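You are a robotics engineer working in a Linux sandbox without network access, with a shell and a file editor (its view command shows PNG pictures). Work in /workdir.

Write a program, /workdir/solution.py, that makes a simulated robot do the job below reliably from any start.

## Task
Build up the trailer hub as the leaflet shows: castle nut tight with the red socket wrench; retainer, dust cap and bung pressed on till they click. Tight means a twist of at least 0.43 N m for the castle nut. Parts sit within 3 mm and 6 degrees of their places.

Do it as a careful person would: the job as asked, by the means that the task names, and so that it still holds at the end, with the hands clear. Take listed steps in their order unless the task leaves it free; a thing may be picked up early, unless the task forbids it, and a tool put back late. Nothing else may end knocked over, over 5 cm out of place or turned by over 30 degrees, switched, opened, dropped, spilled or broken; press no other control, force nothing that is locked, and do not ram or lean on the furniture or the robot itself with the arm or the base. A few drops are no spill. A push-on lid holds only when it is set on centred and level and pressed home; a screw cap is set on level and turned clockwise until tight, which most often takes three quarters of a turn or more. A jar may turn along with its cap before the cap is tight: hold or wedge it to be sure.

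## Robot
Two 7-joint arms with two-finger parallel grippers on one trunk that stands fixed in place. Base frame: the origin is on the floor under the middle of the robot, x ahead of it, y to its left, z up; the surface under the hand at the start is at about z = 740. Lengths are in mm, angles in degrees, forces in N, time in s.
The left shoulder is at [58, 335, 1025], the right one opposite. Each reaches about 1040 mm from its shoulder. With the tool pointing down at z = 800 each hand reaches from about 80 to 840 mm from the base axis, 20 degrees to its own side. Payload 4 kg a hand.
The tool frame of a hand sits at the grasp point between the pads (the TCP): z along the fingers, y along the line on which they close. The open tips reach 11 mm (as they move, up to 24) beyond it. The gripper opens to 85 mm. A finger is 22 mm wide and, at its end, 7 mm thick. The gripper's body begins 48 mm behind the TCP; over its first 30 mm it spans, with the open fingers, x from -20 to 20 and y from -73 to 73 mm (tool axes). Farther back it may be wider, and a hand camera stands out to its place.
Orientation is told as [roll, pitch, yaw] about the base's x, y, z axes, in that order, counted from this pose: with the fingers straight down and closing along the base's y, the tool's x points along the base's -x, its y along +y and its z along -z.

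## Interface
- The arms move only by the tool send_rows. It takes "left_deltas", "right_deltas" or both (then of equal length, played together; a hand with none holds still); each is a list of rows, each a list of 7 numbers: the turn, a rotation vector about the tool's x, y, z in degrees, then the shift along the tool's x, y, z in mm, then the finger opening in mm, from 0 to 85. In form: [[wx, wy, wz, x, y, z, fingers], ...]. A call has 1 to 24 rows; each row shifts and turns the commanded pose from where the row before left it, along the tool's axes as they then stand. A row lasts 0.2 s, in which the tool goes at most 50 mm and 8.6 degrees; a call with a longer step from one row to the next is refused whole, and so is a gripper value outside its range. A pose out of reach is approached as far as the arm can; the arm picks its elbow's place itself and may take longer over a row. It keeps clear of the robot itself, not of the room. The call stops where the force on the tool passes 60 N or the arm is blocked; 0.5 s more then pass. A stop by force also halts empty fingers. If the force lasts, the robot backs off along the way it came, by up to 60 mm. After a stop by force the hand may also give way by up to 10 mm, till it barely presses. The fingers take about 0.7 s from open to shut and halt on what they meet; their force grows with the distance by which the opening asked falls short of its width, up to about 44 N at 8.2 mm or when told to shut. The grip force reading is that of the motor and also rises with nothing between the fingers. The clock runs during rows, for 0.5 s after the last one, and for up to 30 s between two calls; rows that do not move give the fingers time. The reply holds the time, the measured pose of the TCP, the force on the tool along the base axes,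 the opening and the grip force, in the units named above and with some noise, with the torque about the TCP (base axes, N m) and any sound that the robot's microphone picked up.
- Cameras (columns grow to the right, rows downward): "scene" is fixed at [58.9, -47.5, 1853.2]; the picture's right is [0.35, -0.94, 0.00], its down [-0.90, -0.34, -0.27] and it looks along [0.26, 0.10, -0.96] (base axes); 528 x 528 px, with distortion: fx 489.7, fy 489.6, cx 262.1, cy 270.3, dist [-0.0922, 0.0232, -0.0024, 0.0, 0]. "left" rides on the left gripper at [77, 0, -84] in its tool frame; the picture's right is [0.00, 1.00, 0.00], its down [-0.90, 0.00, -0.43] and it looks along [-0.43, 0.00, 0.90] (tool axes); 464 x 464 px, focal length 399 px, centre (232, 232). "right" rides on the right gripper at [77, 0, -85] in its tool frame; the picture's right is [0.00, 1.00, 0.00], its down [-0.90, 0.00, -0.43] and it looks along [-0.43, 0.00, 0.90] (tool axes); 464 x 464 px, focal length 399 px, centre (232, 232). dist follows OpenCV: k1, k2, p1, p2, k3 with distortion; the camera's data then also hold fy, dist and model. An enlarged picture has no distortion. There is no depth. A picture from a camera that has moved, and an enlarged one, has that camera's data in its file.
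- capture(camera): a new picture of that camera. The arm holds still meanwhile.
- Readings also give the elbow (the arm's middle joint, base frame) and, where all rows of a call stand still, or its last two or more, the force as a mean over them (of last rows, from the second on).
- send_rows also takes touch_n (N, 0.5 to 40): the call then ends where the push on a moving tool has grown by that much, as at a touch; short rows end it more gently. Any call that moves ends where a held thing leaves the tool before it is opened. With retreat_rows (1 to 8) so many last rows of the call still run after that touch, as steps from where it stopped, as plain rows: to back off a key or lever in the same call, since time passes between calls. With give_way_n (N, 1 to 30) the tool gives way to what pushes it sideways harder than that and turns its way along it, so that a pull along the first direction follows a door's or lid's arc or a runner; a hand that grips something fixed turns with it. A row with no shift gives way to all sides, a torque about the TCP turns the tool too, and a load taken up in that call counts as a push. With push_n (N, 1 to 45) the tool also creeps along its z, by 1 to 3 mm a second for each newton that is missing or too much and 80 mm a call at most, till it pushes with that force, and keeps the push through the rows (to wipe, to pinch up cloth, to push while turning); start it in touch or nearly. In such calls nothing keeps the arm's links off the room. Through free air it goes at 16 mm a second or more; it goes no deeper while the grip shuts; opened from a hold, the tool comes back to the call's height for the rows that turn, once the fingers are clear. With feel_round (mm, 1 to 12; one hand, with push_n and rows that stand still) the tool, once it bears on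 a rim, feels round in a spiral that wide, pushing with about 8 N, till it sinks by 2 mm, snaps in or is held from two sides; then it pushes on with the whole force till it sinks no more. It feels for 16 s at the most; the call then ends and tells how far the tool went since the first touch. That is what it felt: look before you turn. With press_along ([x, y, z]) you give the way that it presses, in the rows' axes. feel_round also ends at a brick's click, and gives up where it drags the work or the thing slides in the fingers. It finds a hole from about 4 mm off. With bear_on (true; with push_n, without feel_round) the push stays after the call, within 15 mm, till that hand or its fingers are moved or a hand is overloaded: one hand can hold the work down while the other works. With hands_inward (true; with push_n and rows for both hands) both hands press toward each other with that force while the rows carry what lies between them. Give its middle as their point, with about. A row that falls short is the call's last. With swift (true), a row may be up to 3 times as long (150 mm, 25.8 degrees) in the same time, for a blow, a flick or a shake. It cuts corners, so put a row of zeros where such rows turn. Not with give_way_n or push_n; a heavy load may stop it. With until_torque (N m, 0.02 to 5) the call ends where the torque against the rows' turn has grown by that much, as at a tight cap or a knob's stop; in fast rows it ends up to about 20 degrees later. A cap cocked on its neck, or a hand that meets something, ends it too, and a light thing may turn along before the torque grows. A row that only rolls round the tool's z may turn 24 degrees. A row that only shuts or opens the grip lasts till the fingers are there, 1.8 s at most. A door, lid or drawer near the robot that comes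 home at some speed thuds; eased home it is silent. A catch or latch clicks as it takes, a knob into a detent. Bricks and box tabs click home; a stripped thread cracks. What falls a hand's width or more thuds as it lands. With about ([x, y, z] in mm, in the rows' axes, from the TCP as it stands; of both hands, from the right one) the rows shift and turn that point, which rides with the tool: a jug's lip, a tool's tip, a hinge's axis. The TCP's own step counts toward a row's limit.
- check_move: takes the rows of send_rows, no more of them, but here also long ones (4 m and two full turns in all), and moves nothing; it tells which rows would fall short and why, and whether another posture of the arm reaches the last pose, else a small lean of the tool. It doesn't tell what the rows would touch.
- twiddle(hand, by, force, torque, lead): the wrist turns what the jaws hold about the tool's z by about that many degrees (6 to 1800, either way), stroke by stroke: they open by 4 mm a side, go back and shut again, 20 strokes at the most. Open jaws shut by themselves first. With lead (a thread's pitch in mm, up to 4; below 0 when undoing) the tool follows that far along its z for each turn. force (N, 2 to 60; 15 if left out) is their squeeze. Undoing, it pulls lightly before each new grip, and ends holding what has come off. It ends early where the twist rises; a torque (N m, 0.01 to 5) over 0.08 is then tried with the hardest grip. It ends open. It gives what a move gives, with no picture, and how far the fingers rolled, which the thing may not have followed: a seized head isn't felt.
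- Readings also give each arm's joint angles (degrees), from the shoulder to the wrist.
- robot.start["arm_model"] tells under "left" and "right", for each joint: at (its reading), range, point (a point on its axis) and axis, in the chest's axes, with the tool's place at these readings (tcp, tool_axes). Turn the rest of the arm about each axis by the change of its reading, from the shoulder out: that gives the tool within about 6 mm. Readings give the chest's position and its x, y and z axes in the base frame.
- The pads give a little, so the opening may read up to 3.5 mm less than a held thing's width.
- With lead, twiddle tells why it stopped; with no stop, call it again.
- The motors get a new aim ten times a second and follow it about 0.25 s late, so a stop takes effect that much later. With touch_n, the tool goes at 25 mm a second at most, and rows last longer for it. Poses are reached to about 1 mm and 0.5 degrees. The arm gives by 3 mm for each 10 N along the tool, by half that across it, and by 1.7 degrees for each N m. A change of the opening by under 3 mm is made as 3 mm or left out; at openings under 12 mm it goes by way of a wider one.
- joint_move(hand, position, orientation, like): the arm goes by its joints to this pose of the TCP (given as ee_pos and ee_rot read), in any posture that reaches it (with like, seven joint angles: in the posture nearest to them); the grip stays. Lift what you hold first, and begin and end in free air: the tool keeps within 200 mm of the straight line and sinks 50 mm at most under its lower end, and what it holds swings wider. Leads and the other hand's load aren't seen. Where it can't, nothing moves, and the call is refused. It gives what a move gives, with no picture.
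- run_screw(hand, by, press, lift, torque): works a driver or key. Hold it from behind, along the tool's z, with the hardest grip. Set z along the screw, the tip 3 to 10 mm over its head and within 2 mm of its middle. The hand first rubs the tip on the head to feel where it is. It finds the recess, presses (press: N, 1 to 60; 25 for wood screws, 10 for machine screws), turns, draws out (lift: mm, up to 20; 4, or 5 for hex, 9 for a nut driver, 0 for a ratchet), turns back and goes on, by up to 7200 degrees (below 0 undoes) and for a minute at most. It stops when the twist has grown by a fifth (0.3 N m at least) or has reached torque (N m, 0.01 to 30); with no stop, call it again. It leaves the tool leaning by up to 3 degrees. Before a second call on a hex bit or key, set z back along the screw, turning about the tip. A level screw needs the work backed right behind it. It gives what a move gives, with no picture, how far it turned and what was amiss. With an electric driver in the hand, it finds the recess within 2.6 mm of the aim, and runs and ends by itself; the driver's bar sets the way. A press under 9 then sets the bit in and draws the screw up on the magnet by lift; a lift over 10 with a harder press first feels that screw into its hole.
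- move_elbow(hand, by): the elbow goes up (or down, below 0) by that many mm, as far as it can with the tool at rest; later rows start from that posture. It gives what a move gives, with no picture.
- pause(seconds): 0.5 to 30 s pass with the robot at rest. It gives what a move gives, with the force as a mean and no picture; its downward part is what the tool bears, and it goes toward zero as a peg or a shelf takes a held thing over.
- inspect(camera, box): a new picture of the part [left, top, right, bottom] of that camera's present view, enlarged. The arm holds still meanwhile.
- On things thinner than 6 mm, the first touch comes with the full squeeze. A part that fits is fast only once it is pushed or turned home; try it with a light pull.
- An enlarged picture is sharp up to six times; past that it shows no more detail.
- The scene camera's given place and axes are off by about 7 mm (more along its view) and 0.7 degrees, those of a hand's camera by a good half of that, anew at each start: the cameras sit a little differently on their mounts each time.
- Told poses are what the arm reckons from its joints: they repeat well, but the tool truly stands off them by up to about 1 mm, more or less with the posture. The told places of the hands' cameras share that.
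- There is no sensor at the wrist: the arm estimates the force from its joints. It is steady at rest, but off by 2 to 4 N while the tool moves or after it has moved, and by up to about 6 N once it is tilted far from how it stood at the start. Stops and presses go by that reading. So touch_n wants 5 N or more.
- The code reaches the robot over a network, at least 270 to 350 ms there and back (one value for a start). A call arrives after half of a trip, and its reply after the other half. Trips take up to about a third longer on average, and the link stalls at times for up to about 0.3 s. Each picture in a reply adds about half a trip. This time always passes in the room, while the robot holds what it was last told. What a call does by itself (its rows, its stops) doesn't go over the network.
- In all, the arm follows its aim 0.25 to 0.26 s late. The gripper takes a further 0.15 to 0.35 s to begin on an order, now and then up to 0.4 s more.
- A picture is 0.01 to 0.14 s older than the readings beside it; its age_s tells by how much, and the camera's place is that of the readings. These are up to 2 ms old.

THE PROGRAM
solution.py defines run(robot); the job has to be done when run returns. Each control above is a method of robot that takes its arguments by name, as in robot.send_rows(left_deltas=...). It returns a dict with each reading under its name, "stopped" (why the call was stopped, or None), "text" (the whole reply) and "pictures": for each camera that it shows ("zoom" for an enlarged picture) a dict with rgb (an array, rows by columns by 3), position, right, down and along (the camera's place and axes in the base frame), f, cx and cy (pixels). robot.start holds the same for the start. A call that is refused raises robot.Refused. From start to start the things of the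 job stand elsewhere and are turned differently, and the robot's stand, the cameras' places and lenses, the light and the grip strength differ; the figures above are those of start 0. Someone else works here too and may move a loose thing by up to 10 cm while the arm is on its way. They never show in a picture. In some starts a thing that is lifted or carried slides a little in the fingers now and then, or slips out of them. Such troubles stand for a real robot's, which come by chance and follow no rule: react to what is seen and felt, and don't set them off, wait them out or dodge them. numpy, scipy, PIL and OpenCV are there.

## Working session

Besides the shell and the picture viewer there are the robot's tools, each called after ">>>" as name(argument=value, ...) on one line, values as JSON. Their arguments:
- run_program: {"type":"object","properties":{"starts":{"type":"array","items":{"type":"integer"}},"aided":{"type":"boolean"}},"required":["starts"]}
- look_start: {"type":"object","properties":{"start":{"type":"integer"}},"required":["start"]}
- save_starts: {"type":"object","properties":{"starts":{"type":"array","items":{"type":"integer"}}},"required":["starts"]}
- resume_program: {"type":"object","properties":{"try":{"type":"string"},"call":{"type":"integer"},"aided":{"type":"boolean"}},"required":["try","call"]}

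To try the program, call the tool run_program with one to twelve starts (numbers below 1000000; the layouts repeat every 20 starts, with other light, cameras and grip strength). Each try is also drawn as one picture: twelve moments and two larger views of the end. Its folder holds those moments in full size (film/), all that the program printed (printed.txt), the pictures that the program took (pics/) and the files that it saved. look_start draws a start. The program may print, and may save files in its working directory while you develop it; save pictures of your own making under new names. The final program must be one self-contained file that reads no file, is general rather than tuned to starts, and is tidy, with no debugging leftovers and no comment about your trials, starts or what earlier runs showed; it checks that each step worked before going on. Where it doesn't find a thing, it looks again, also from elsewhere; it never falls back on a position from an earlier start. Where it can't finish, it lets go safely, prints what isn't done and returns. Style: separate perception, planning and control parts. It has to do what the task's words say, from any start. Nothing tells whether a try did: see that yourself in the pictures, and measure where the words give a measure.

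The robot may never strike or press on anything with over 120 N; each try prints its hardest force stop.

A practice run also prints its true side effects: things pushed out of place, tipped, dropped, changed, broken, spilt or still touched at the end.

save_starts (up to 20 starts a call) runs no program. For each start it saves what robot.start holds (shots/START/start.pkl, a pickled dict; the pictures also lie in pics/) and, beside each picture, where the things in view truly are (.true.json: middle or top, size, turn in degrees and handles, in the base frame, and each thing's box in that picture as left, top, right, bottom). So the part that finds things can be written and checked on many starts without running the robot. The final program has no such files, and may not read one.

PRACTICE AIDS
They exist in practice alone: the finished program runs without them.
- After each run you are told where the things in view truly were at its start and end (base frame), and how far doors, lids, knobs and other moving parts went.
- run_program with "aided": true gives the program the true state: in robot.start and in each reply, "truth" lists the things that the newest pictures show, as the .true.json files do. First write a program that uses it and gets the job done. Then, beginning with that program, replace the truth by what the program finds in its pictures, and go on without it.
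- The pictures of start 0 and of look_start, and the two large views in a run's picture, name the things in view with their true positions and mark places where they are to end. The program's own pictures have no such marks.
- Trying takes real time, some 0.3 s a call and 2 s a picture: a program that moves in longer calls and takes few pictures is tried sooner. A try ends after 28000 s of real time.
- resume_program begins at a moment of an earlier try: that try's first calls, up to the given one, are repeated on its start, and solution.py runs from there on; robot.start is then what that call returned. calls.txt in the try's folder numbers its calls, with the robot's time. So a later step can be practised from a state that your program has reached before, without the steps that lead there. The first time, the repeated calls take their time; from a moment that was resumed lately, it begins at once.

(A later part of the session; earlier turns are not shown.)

View /tmp/m3028.png

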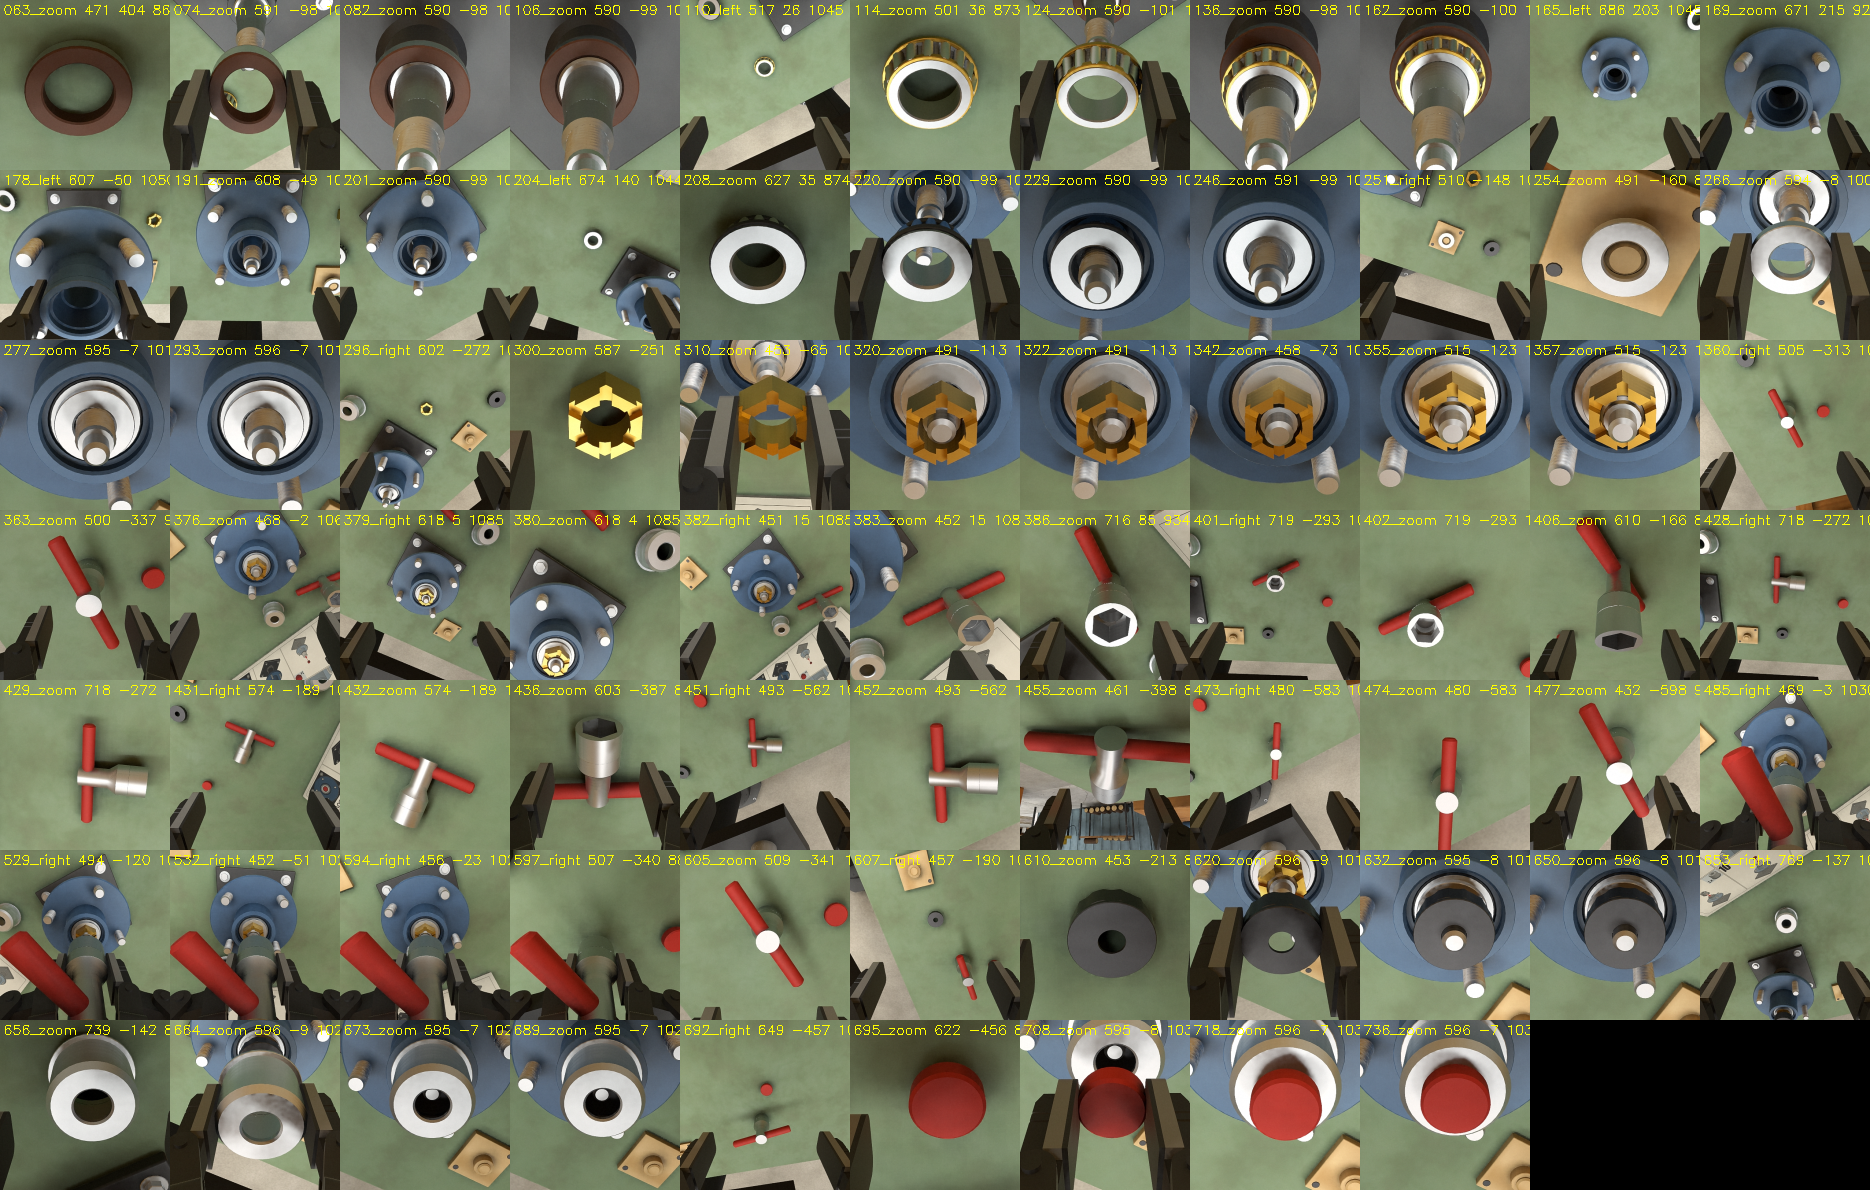

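View /tmp/gb.png

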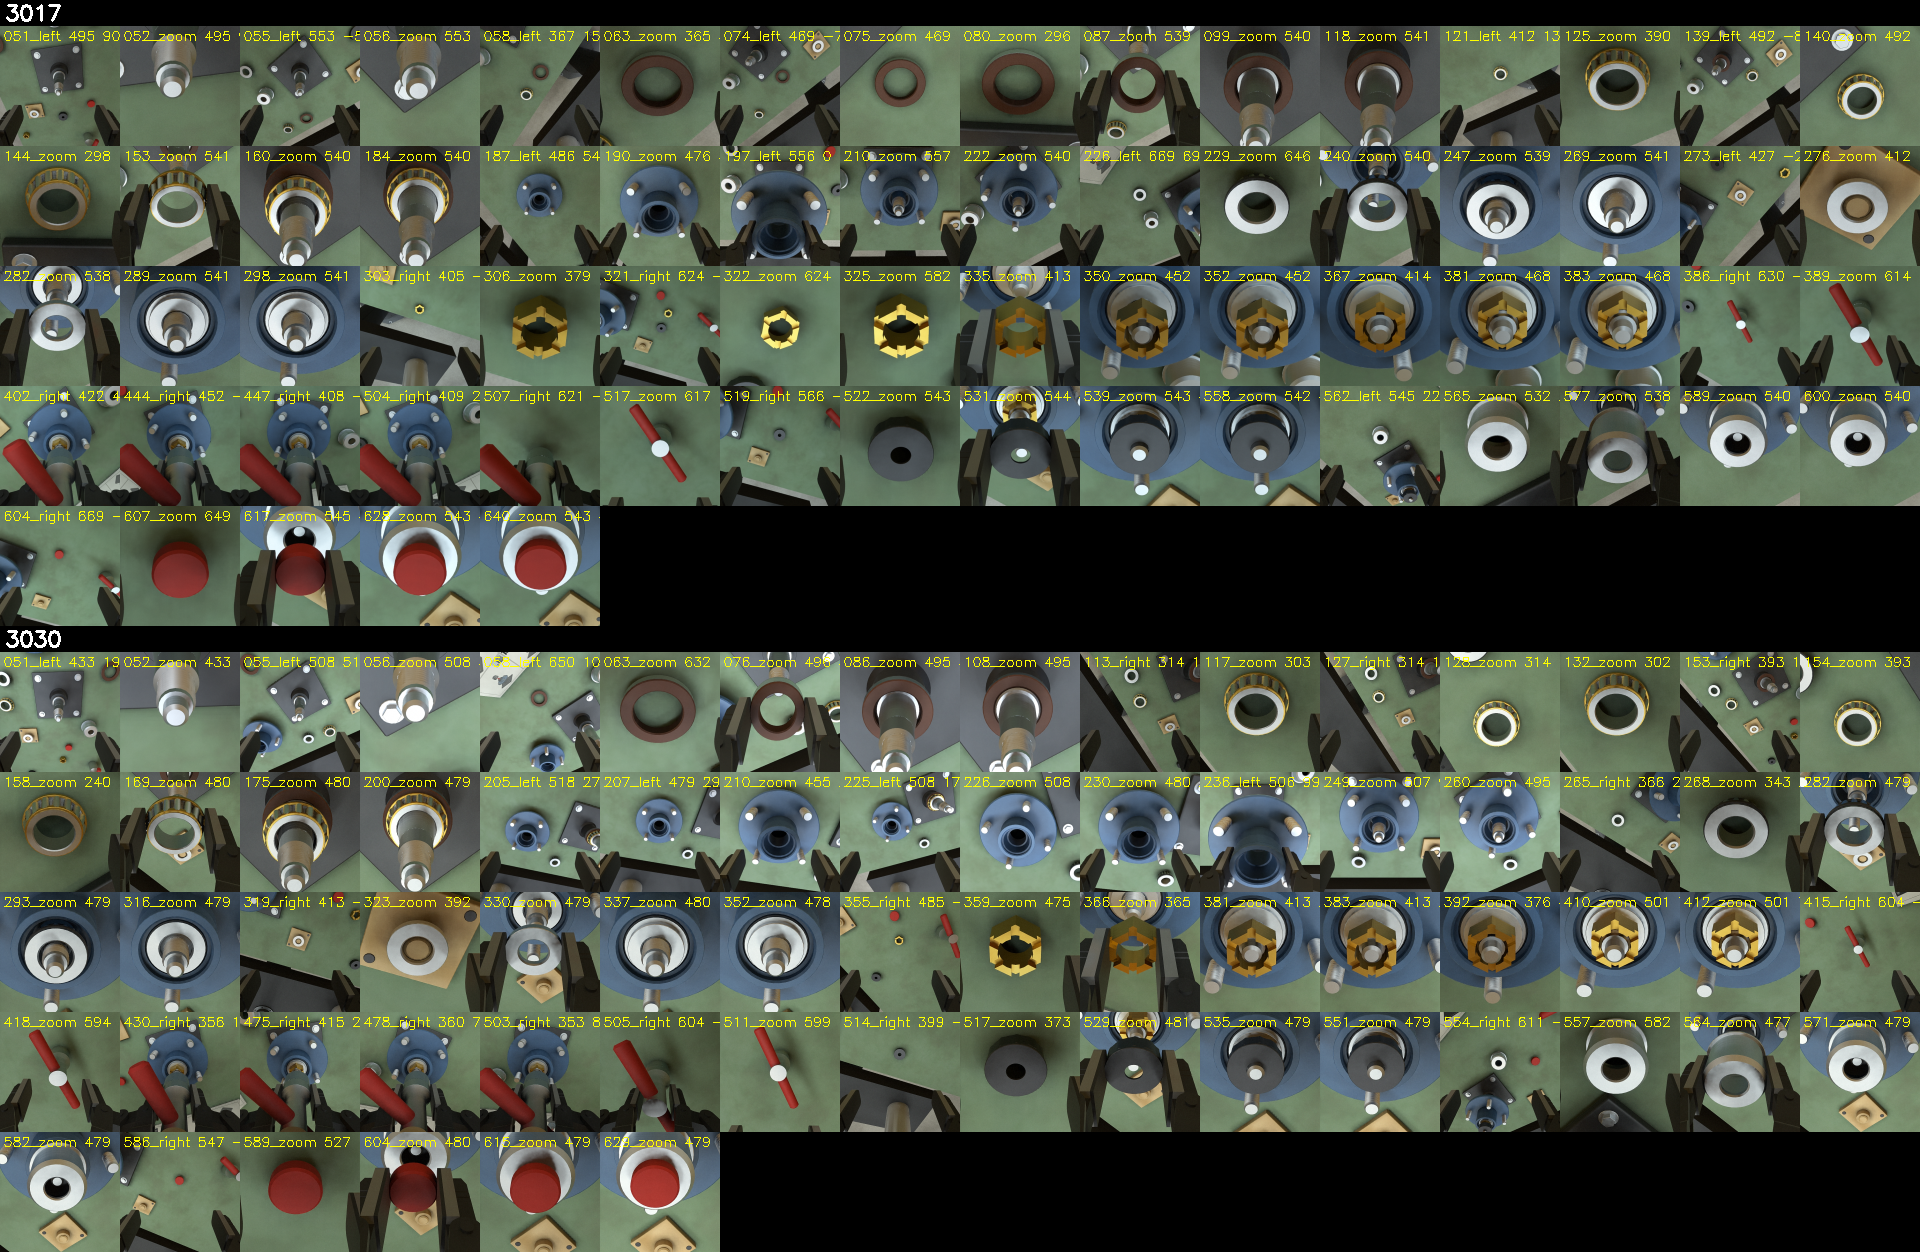

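View /tmp/ga.png

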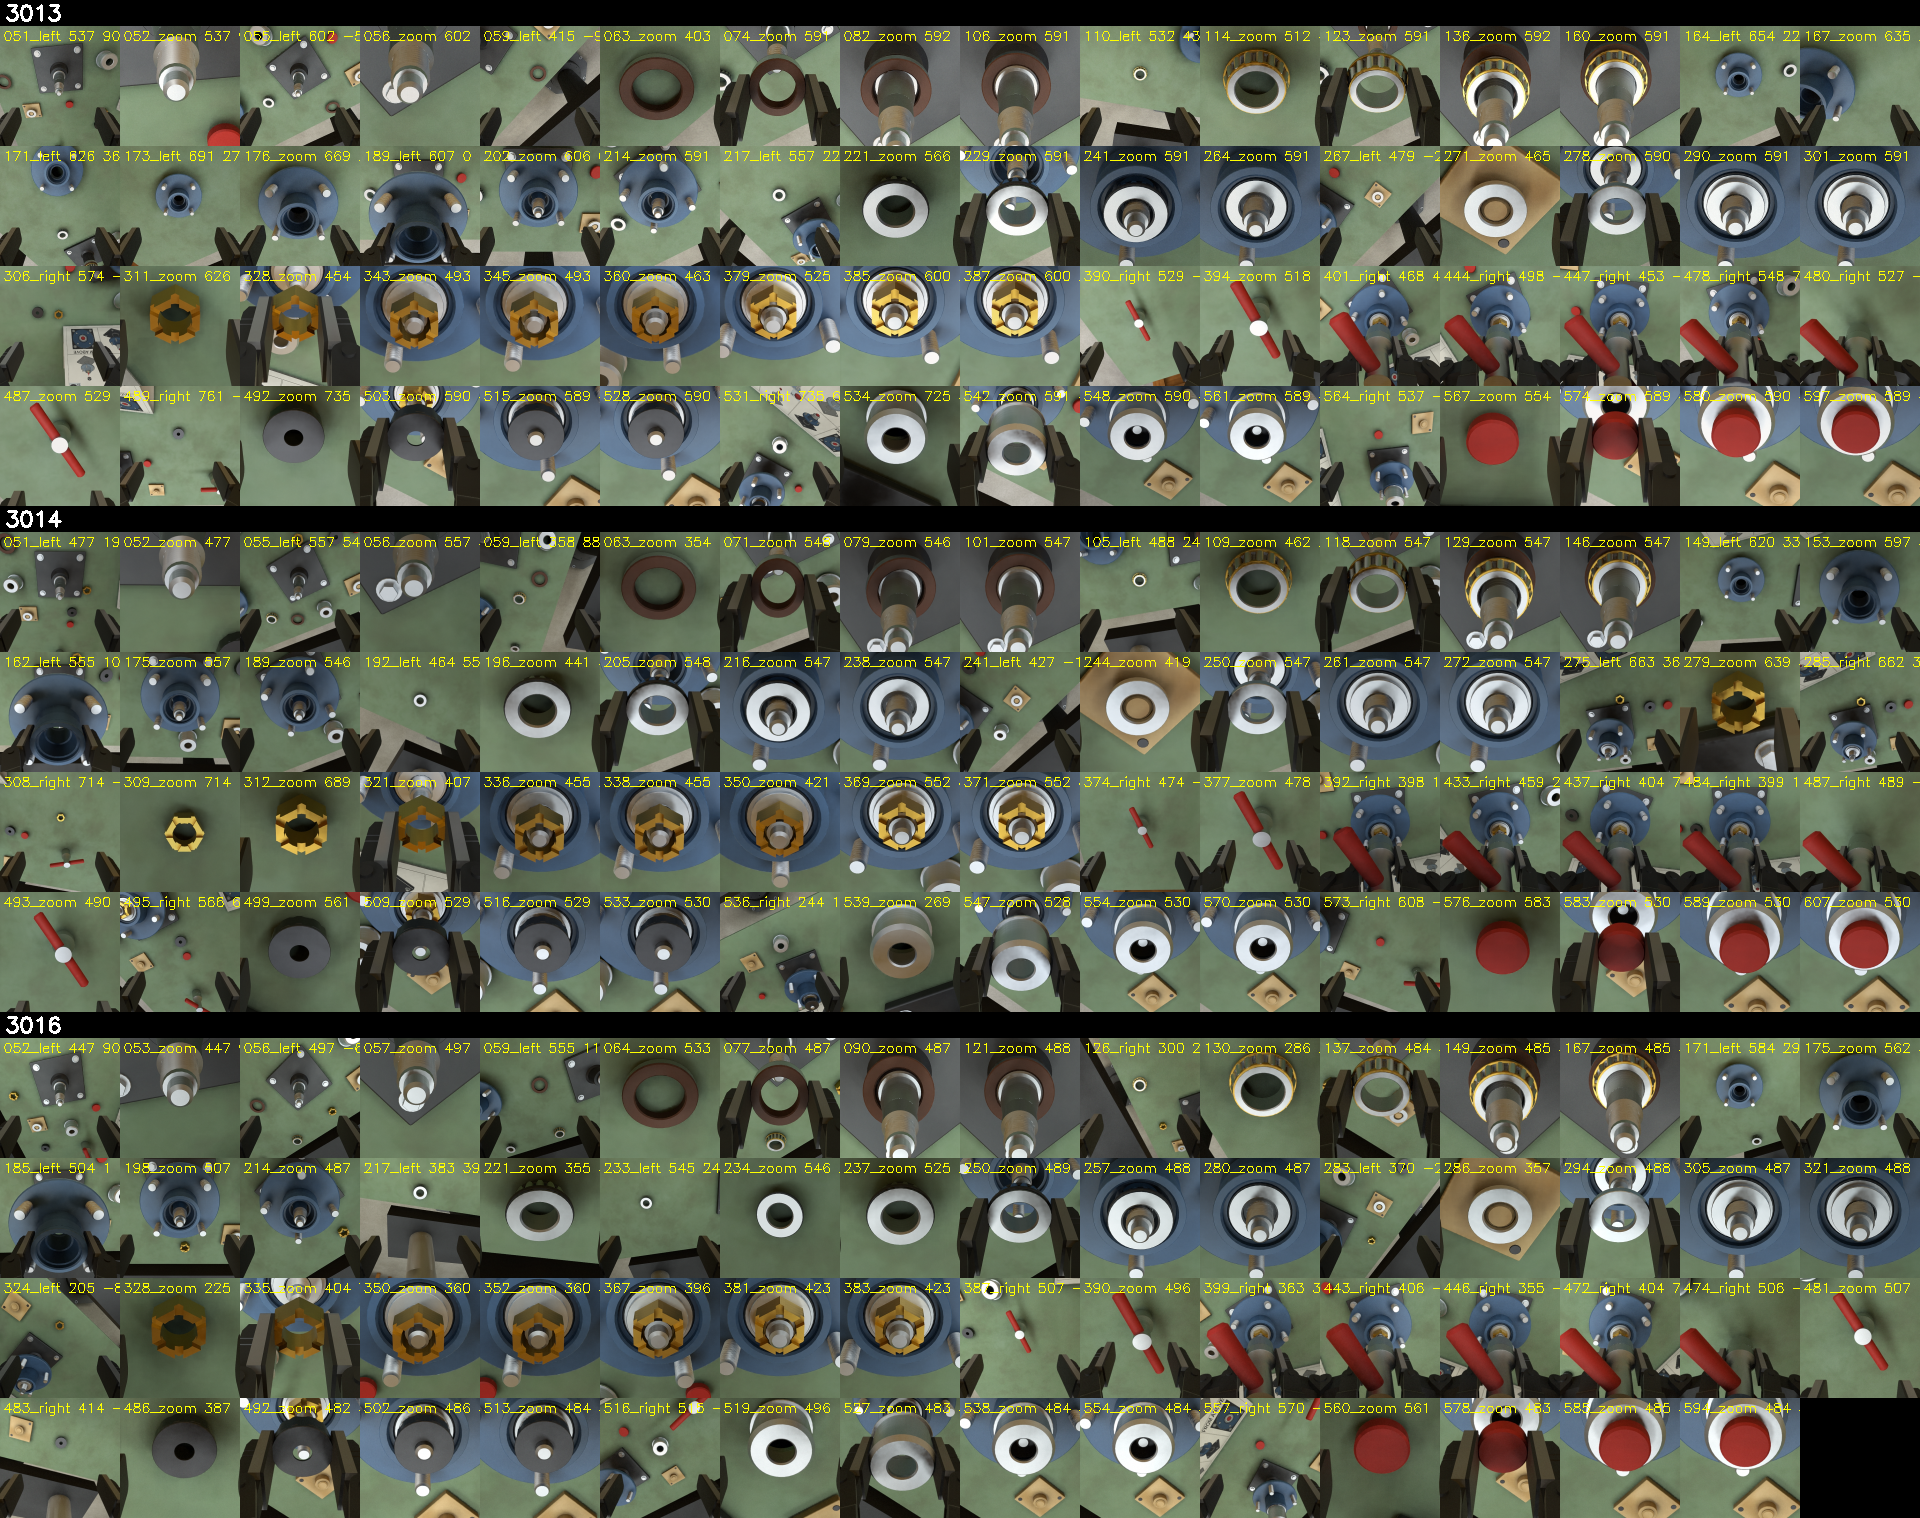

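View /tmp/gc.png

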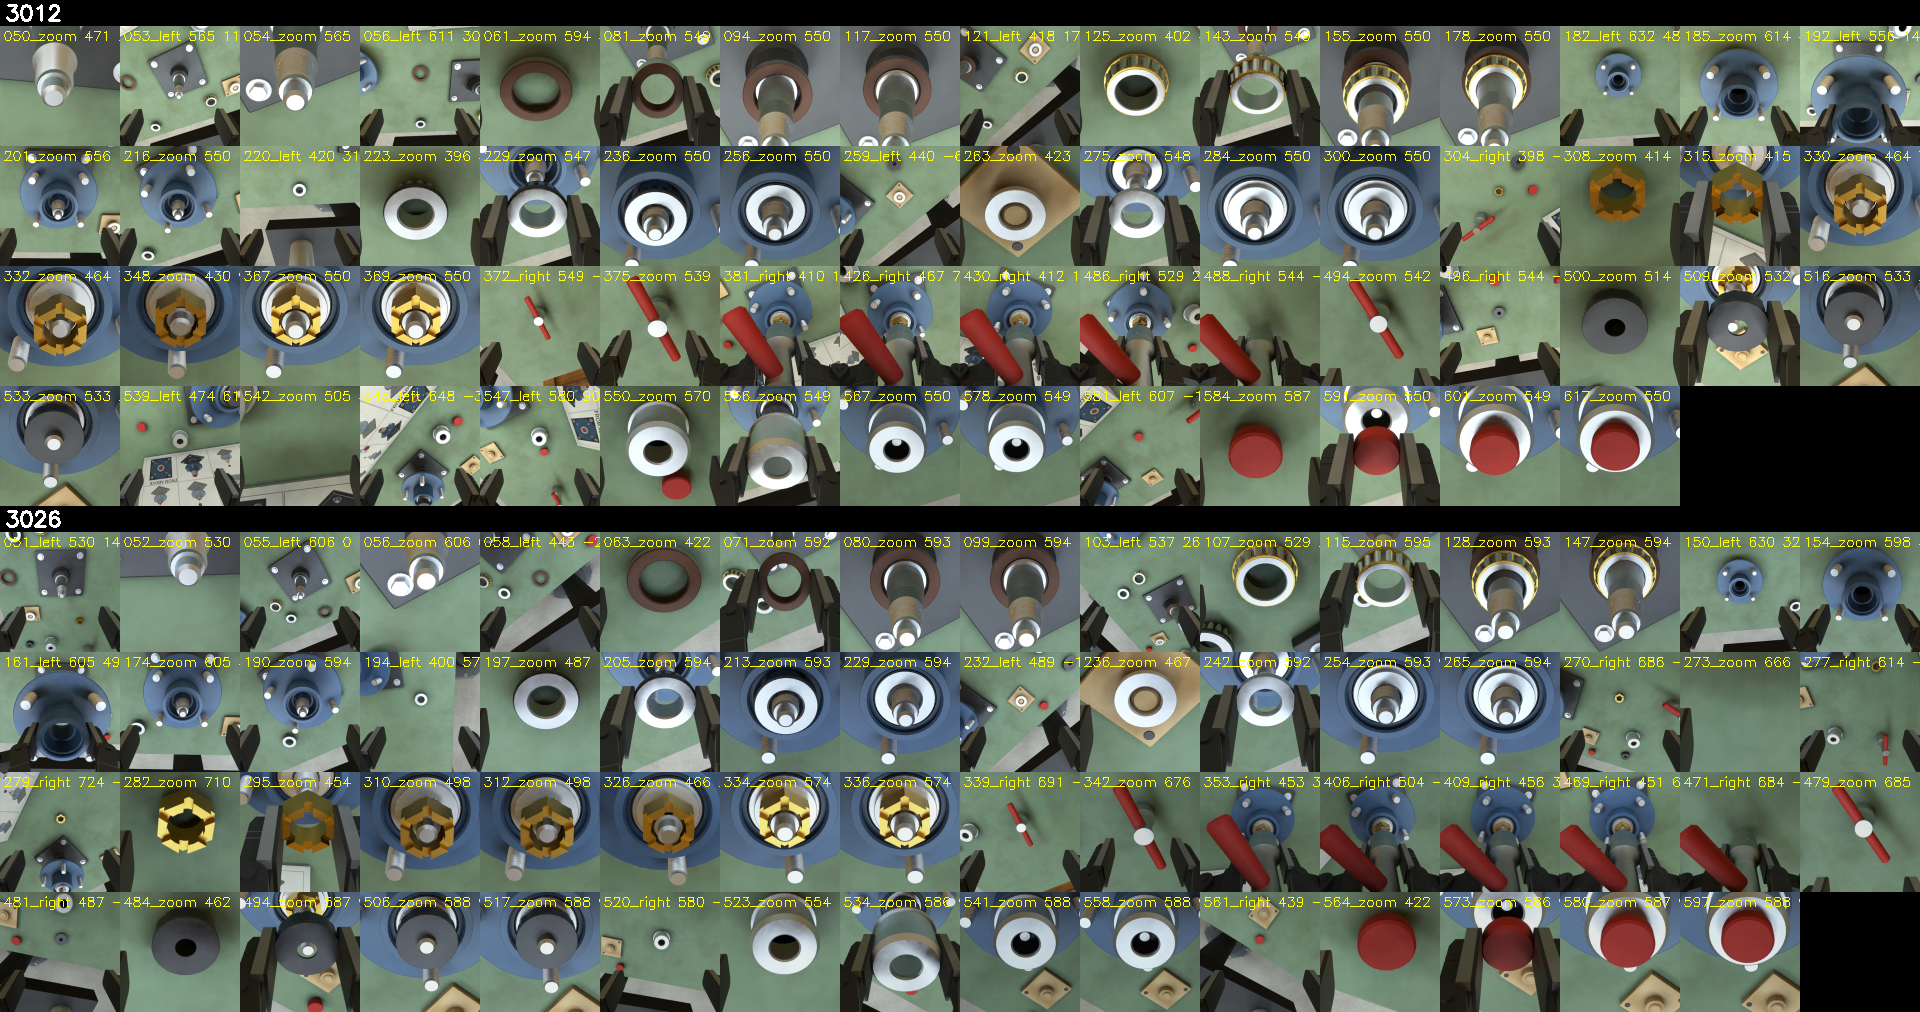

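```bash
cd /workdir; cmp solution.py runs/056_start3030/solution.py && echo "solution.py is the file that was tried"; grep -nE "^(import|from) " solution.py; grep -ncE "dbg|VERBOSE|truth|\bopen\(|pickle|traceback|sleep|TODO" solution.py; grep -n "print(" solution.py; tail -28 solution.py
```

```text
solution.py is the file that was tried
6:from contextlib import suppress
7:from copy import copy
8:from dataclasses import dataclass, field, replace
9:from functools import cached_property, partial
11:import cv2
12:import numpy as np
13:from scipy import ndimage
14:from scipy.optimize import least_squares
15:from scipy.spatial.transform import Rotation
0
2234:        print("The hub is built up.")
2236:        print(f"Stopped: {trouble}. Not done: {'; '.join(name for name, _ in steps)}.")
        steps.insert(PARTS.index(NUT) + 1, ("tighten the castle nut and put the wrench back", self.tighten_nut))
        return [("find the spindle", self.prepare), *steps]

    def stand_down(self, refused):
        """Put down whatever is held, and take both hands out of the way."""
        if self.hold is not None:
            for put_down in (self.put_back, self.set_down):
                with suppress(Trouble, refused):
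                    put_down()
                    break
        if self.hold is not None:
            self.let_go()
        for arm in sorted(self.arms, key=lambda arm: arm is not self.arm):
            with suppress(Trouble, refused):
                arm.park()


def run(robot):
    job = Job(robot)
    steps = job.steps()
    try:
        while steps:
            steps[0][1]()
            del steps[0]
        print("The hub is built up.")
    except Exception as trouble:
        print(f"Stopped: {trouble}. Not done: {'; '.join(name for name, _ in steps)}.")
    job.stand_down(robot.Refused)
```

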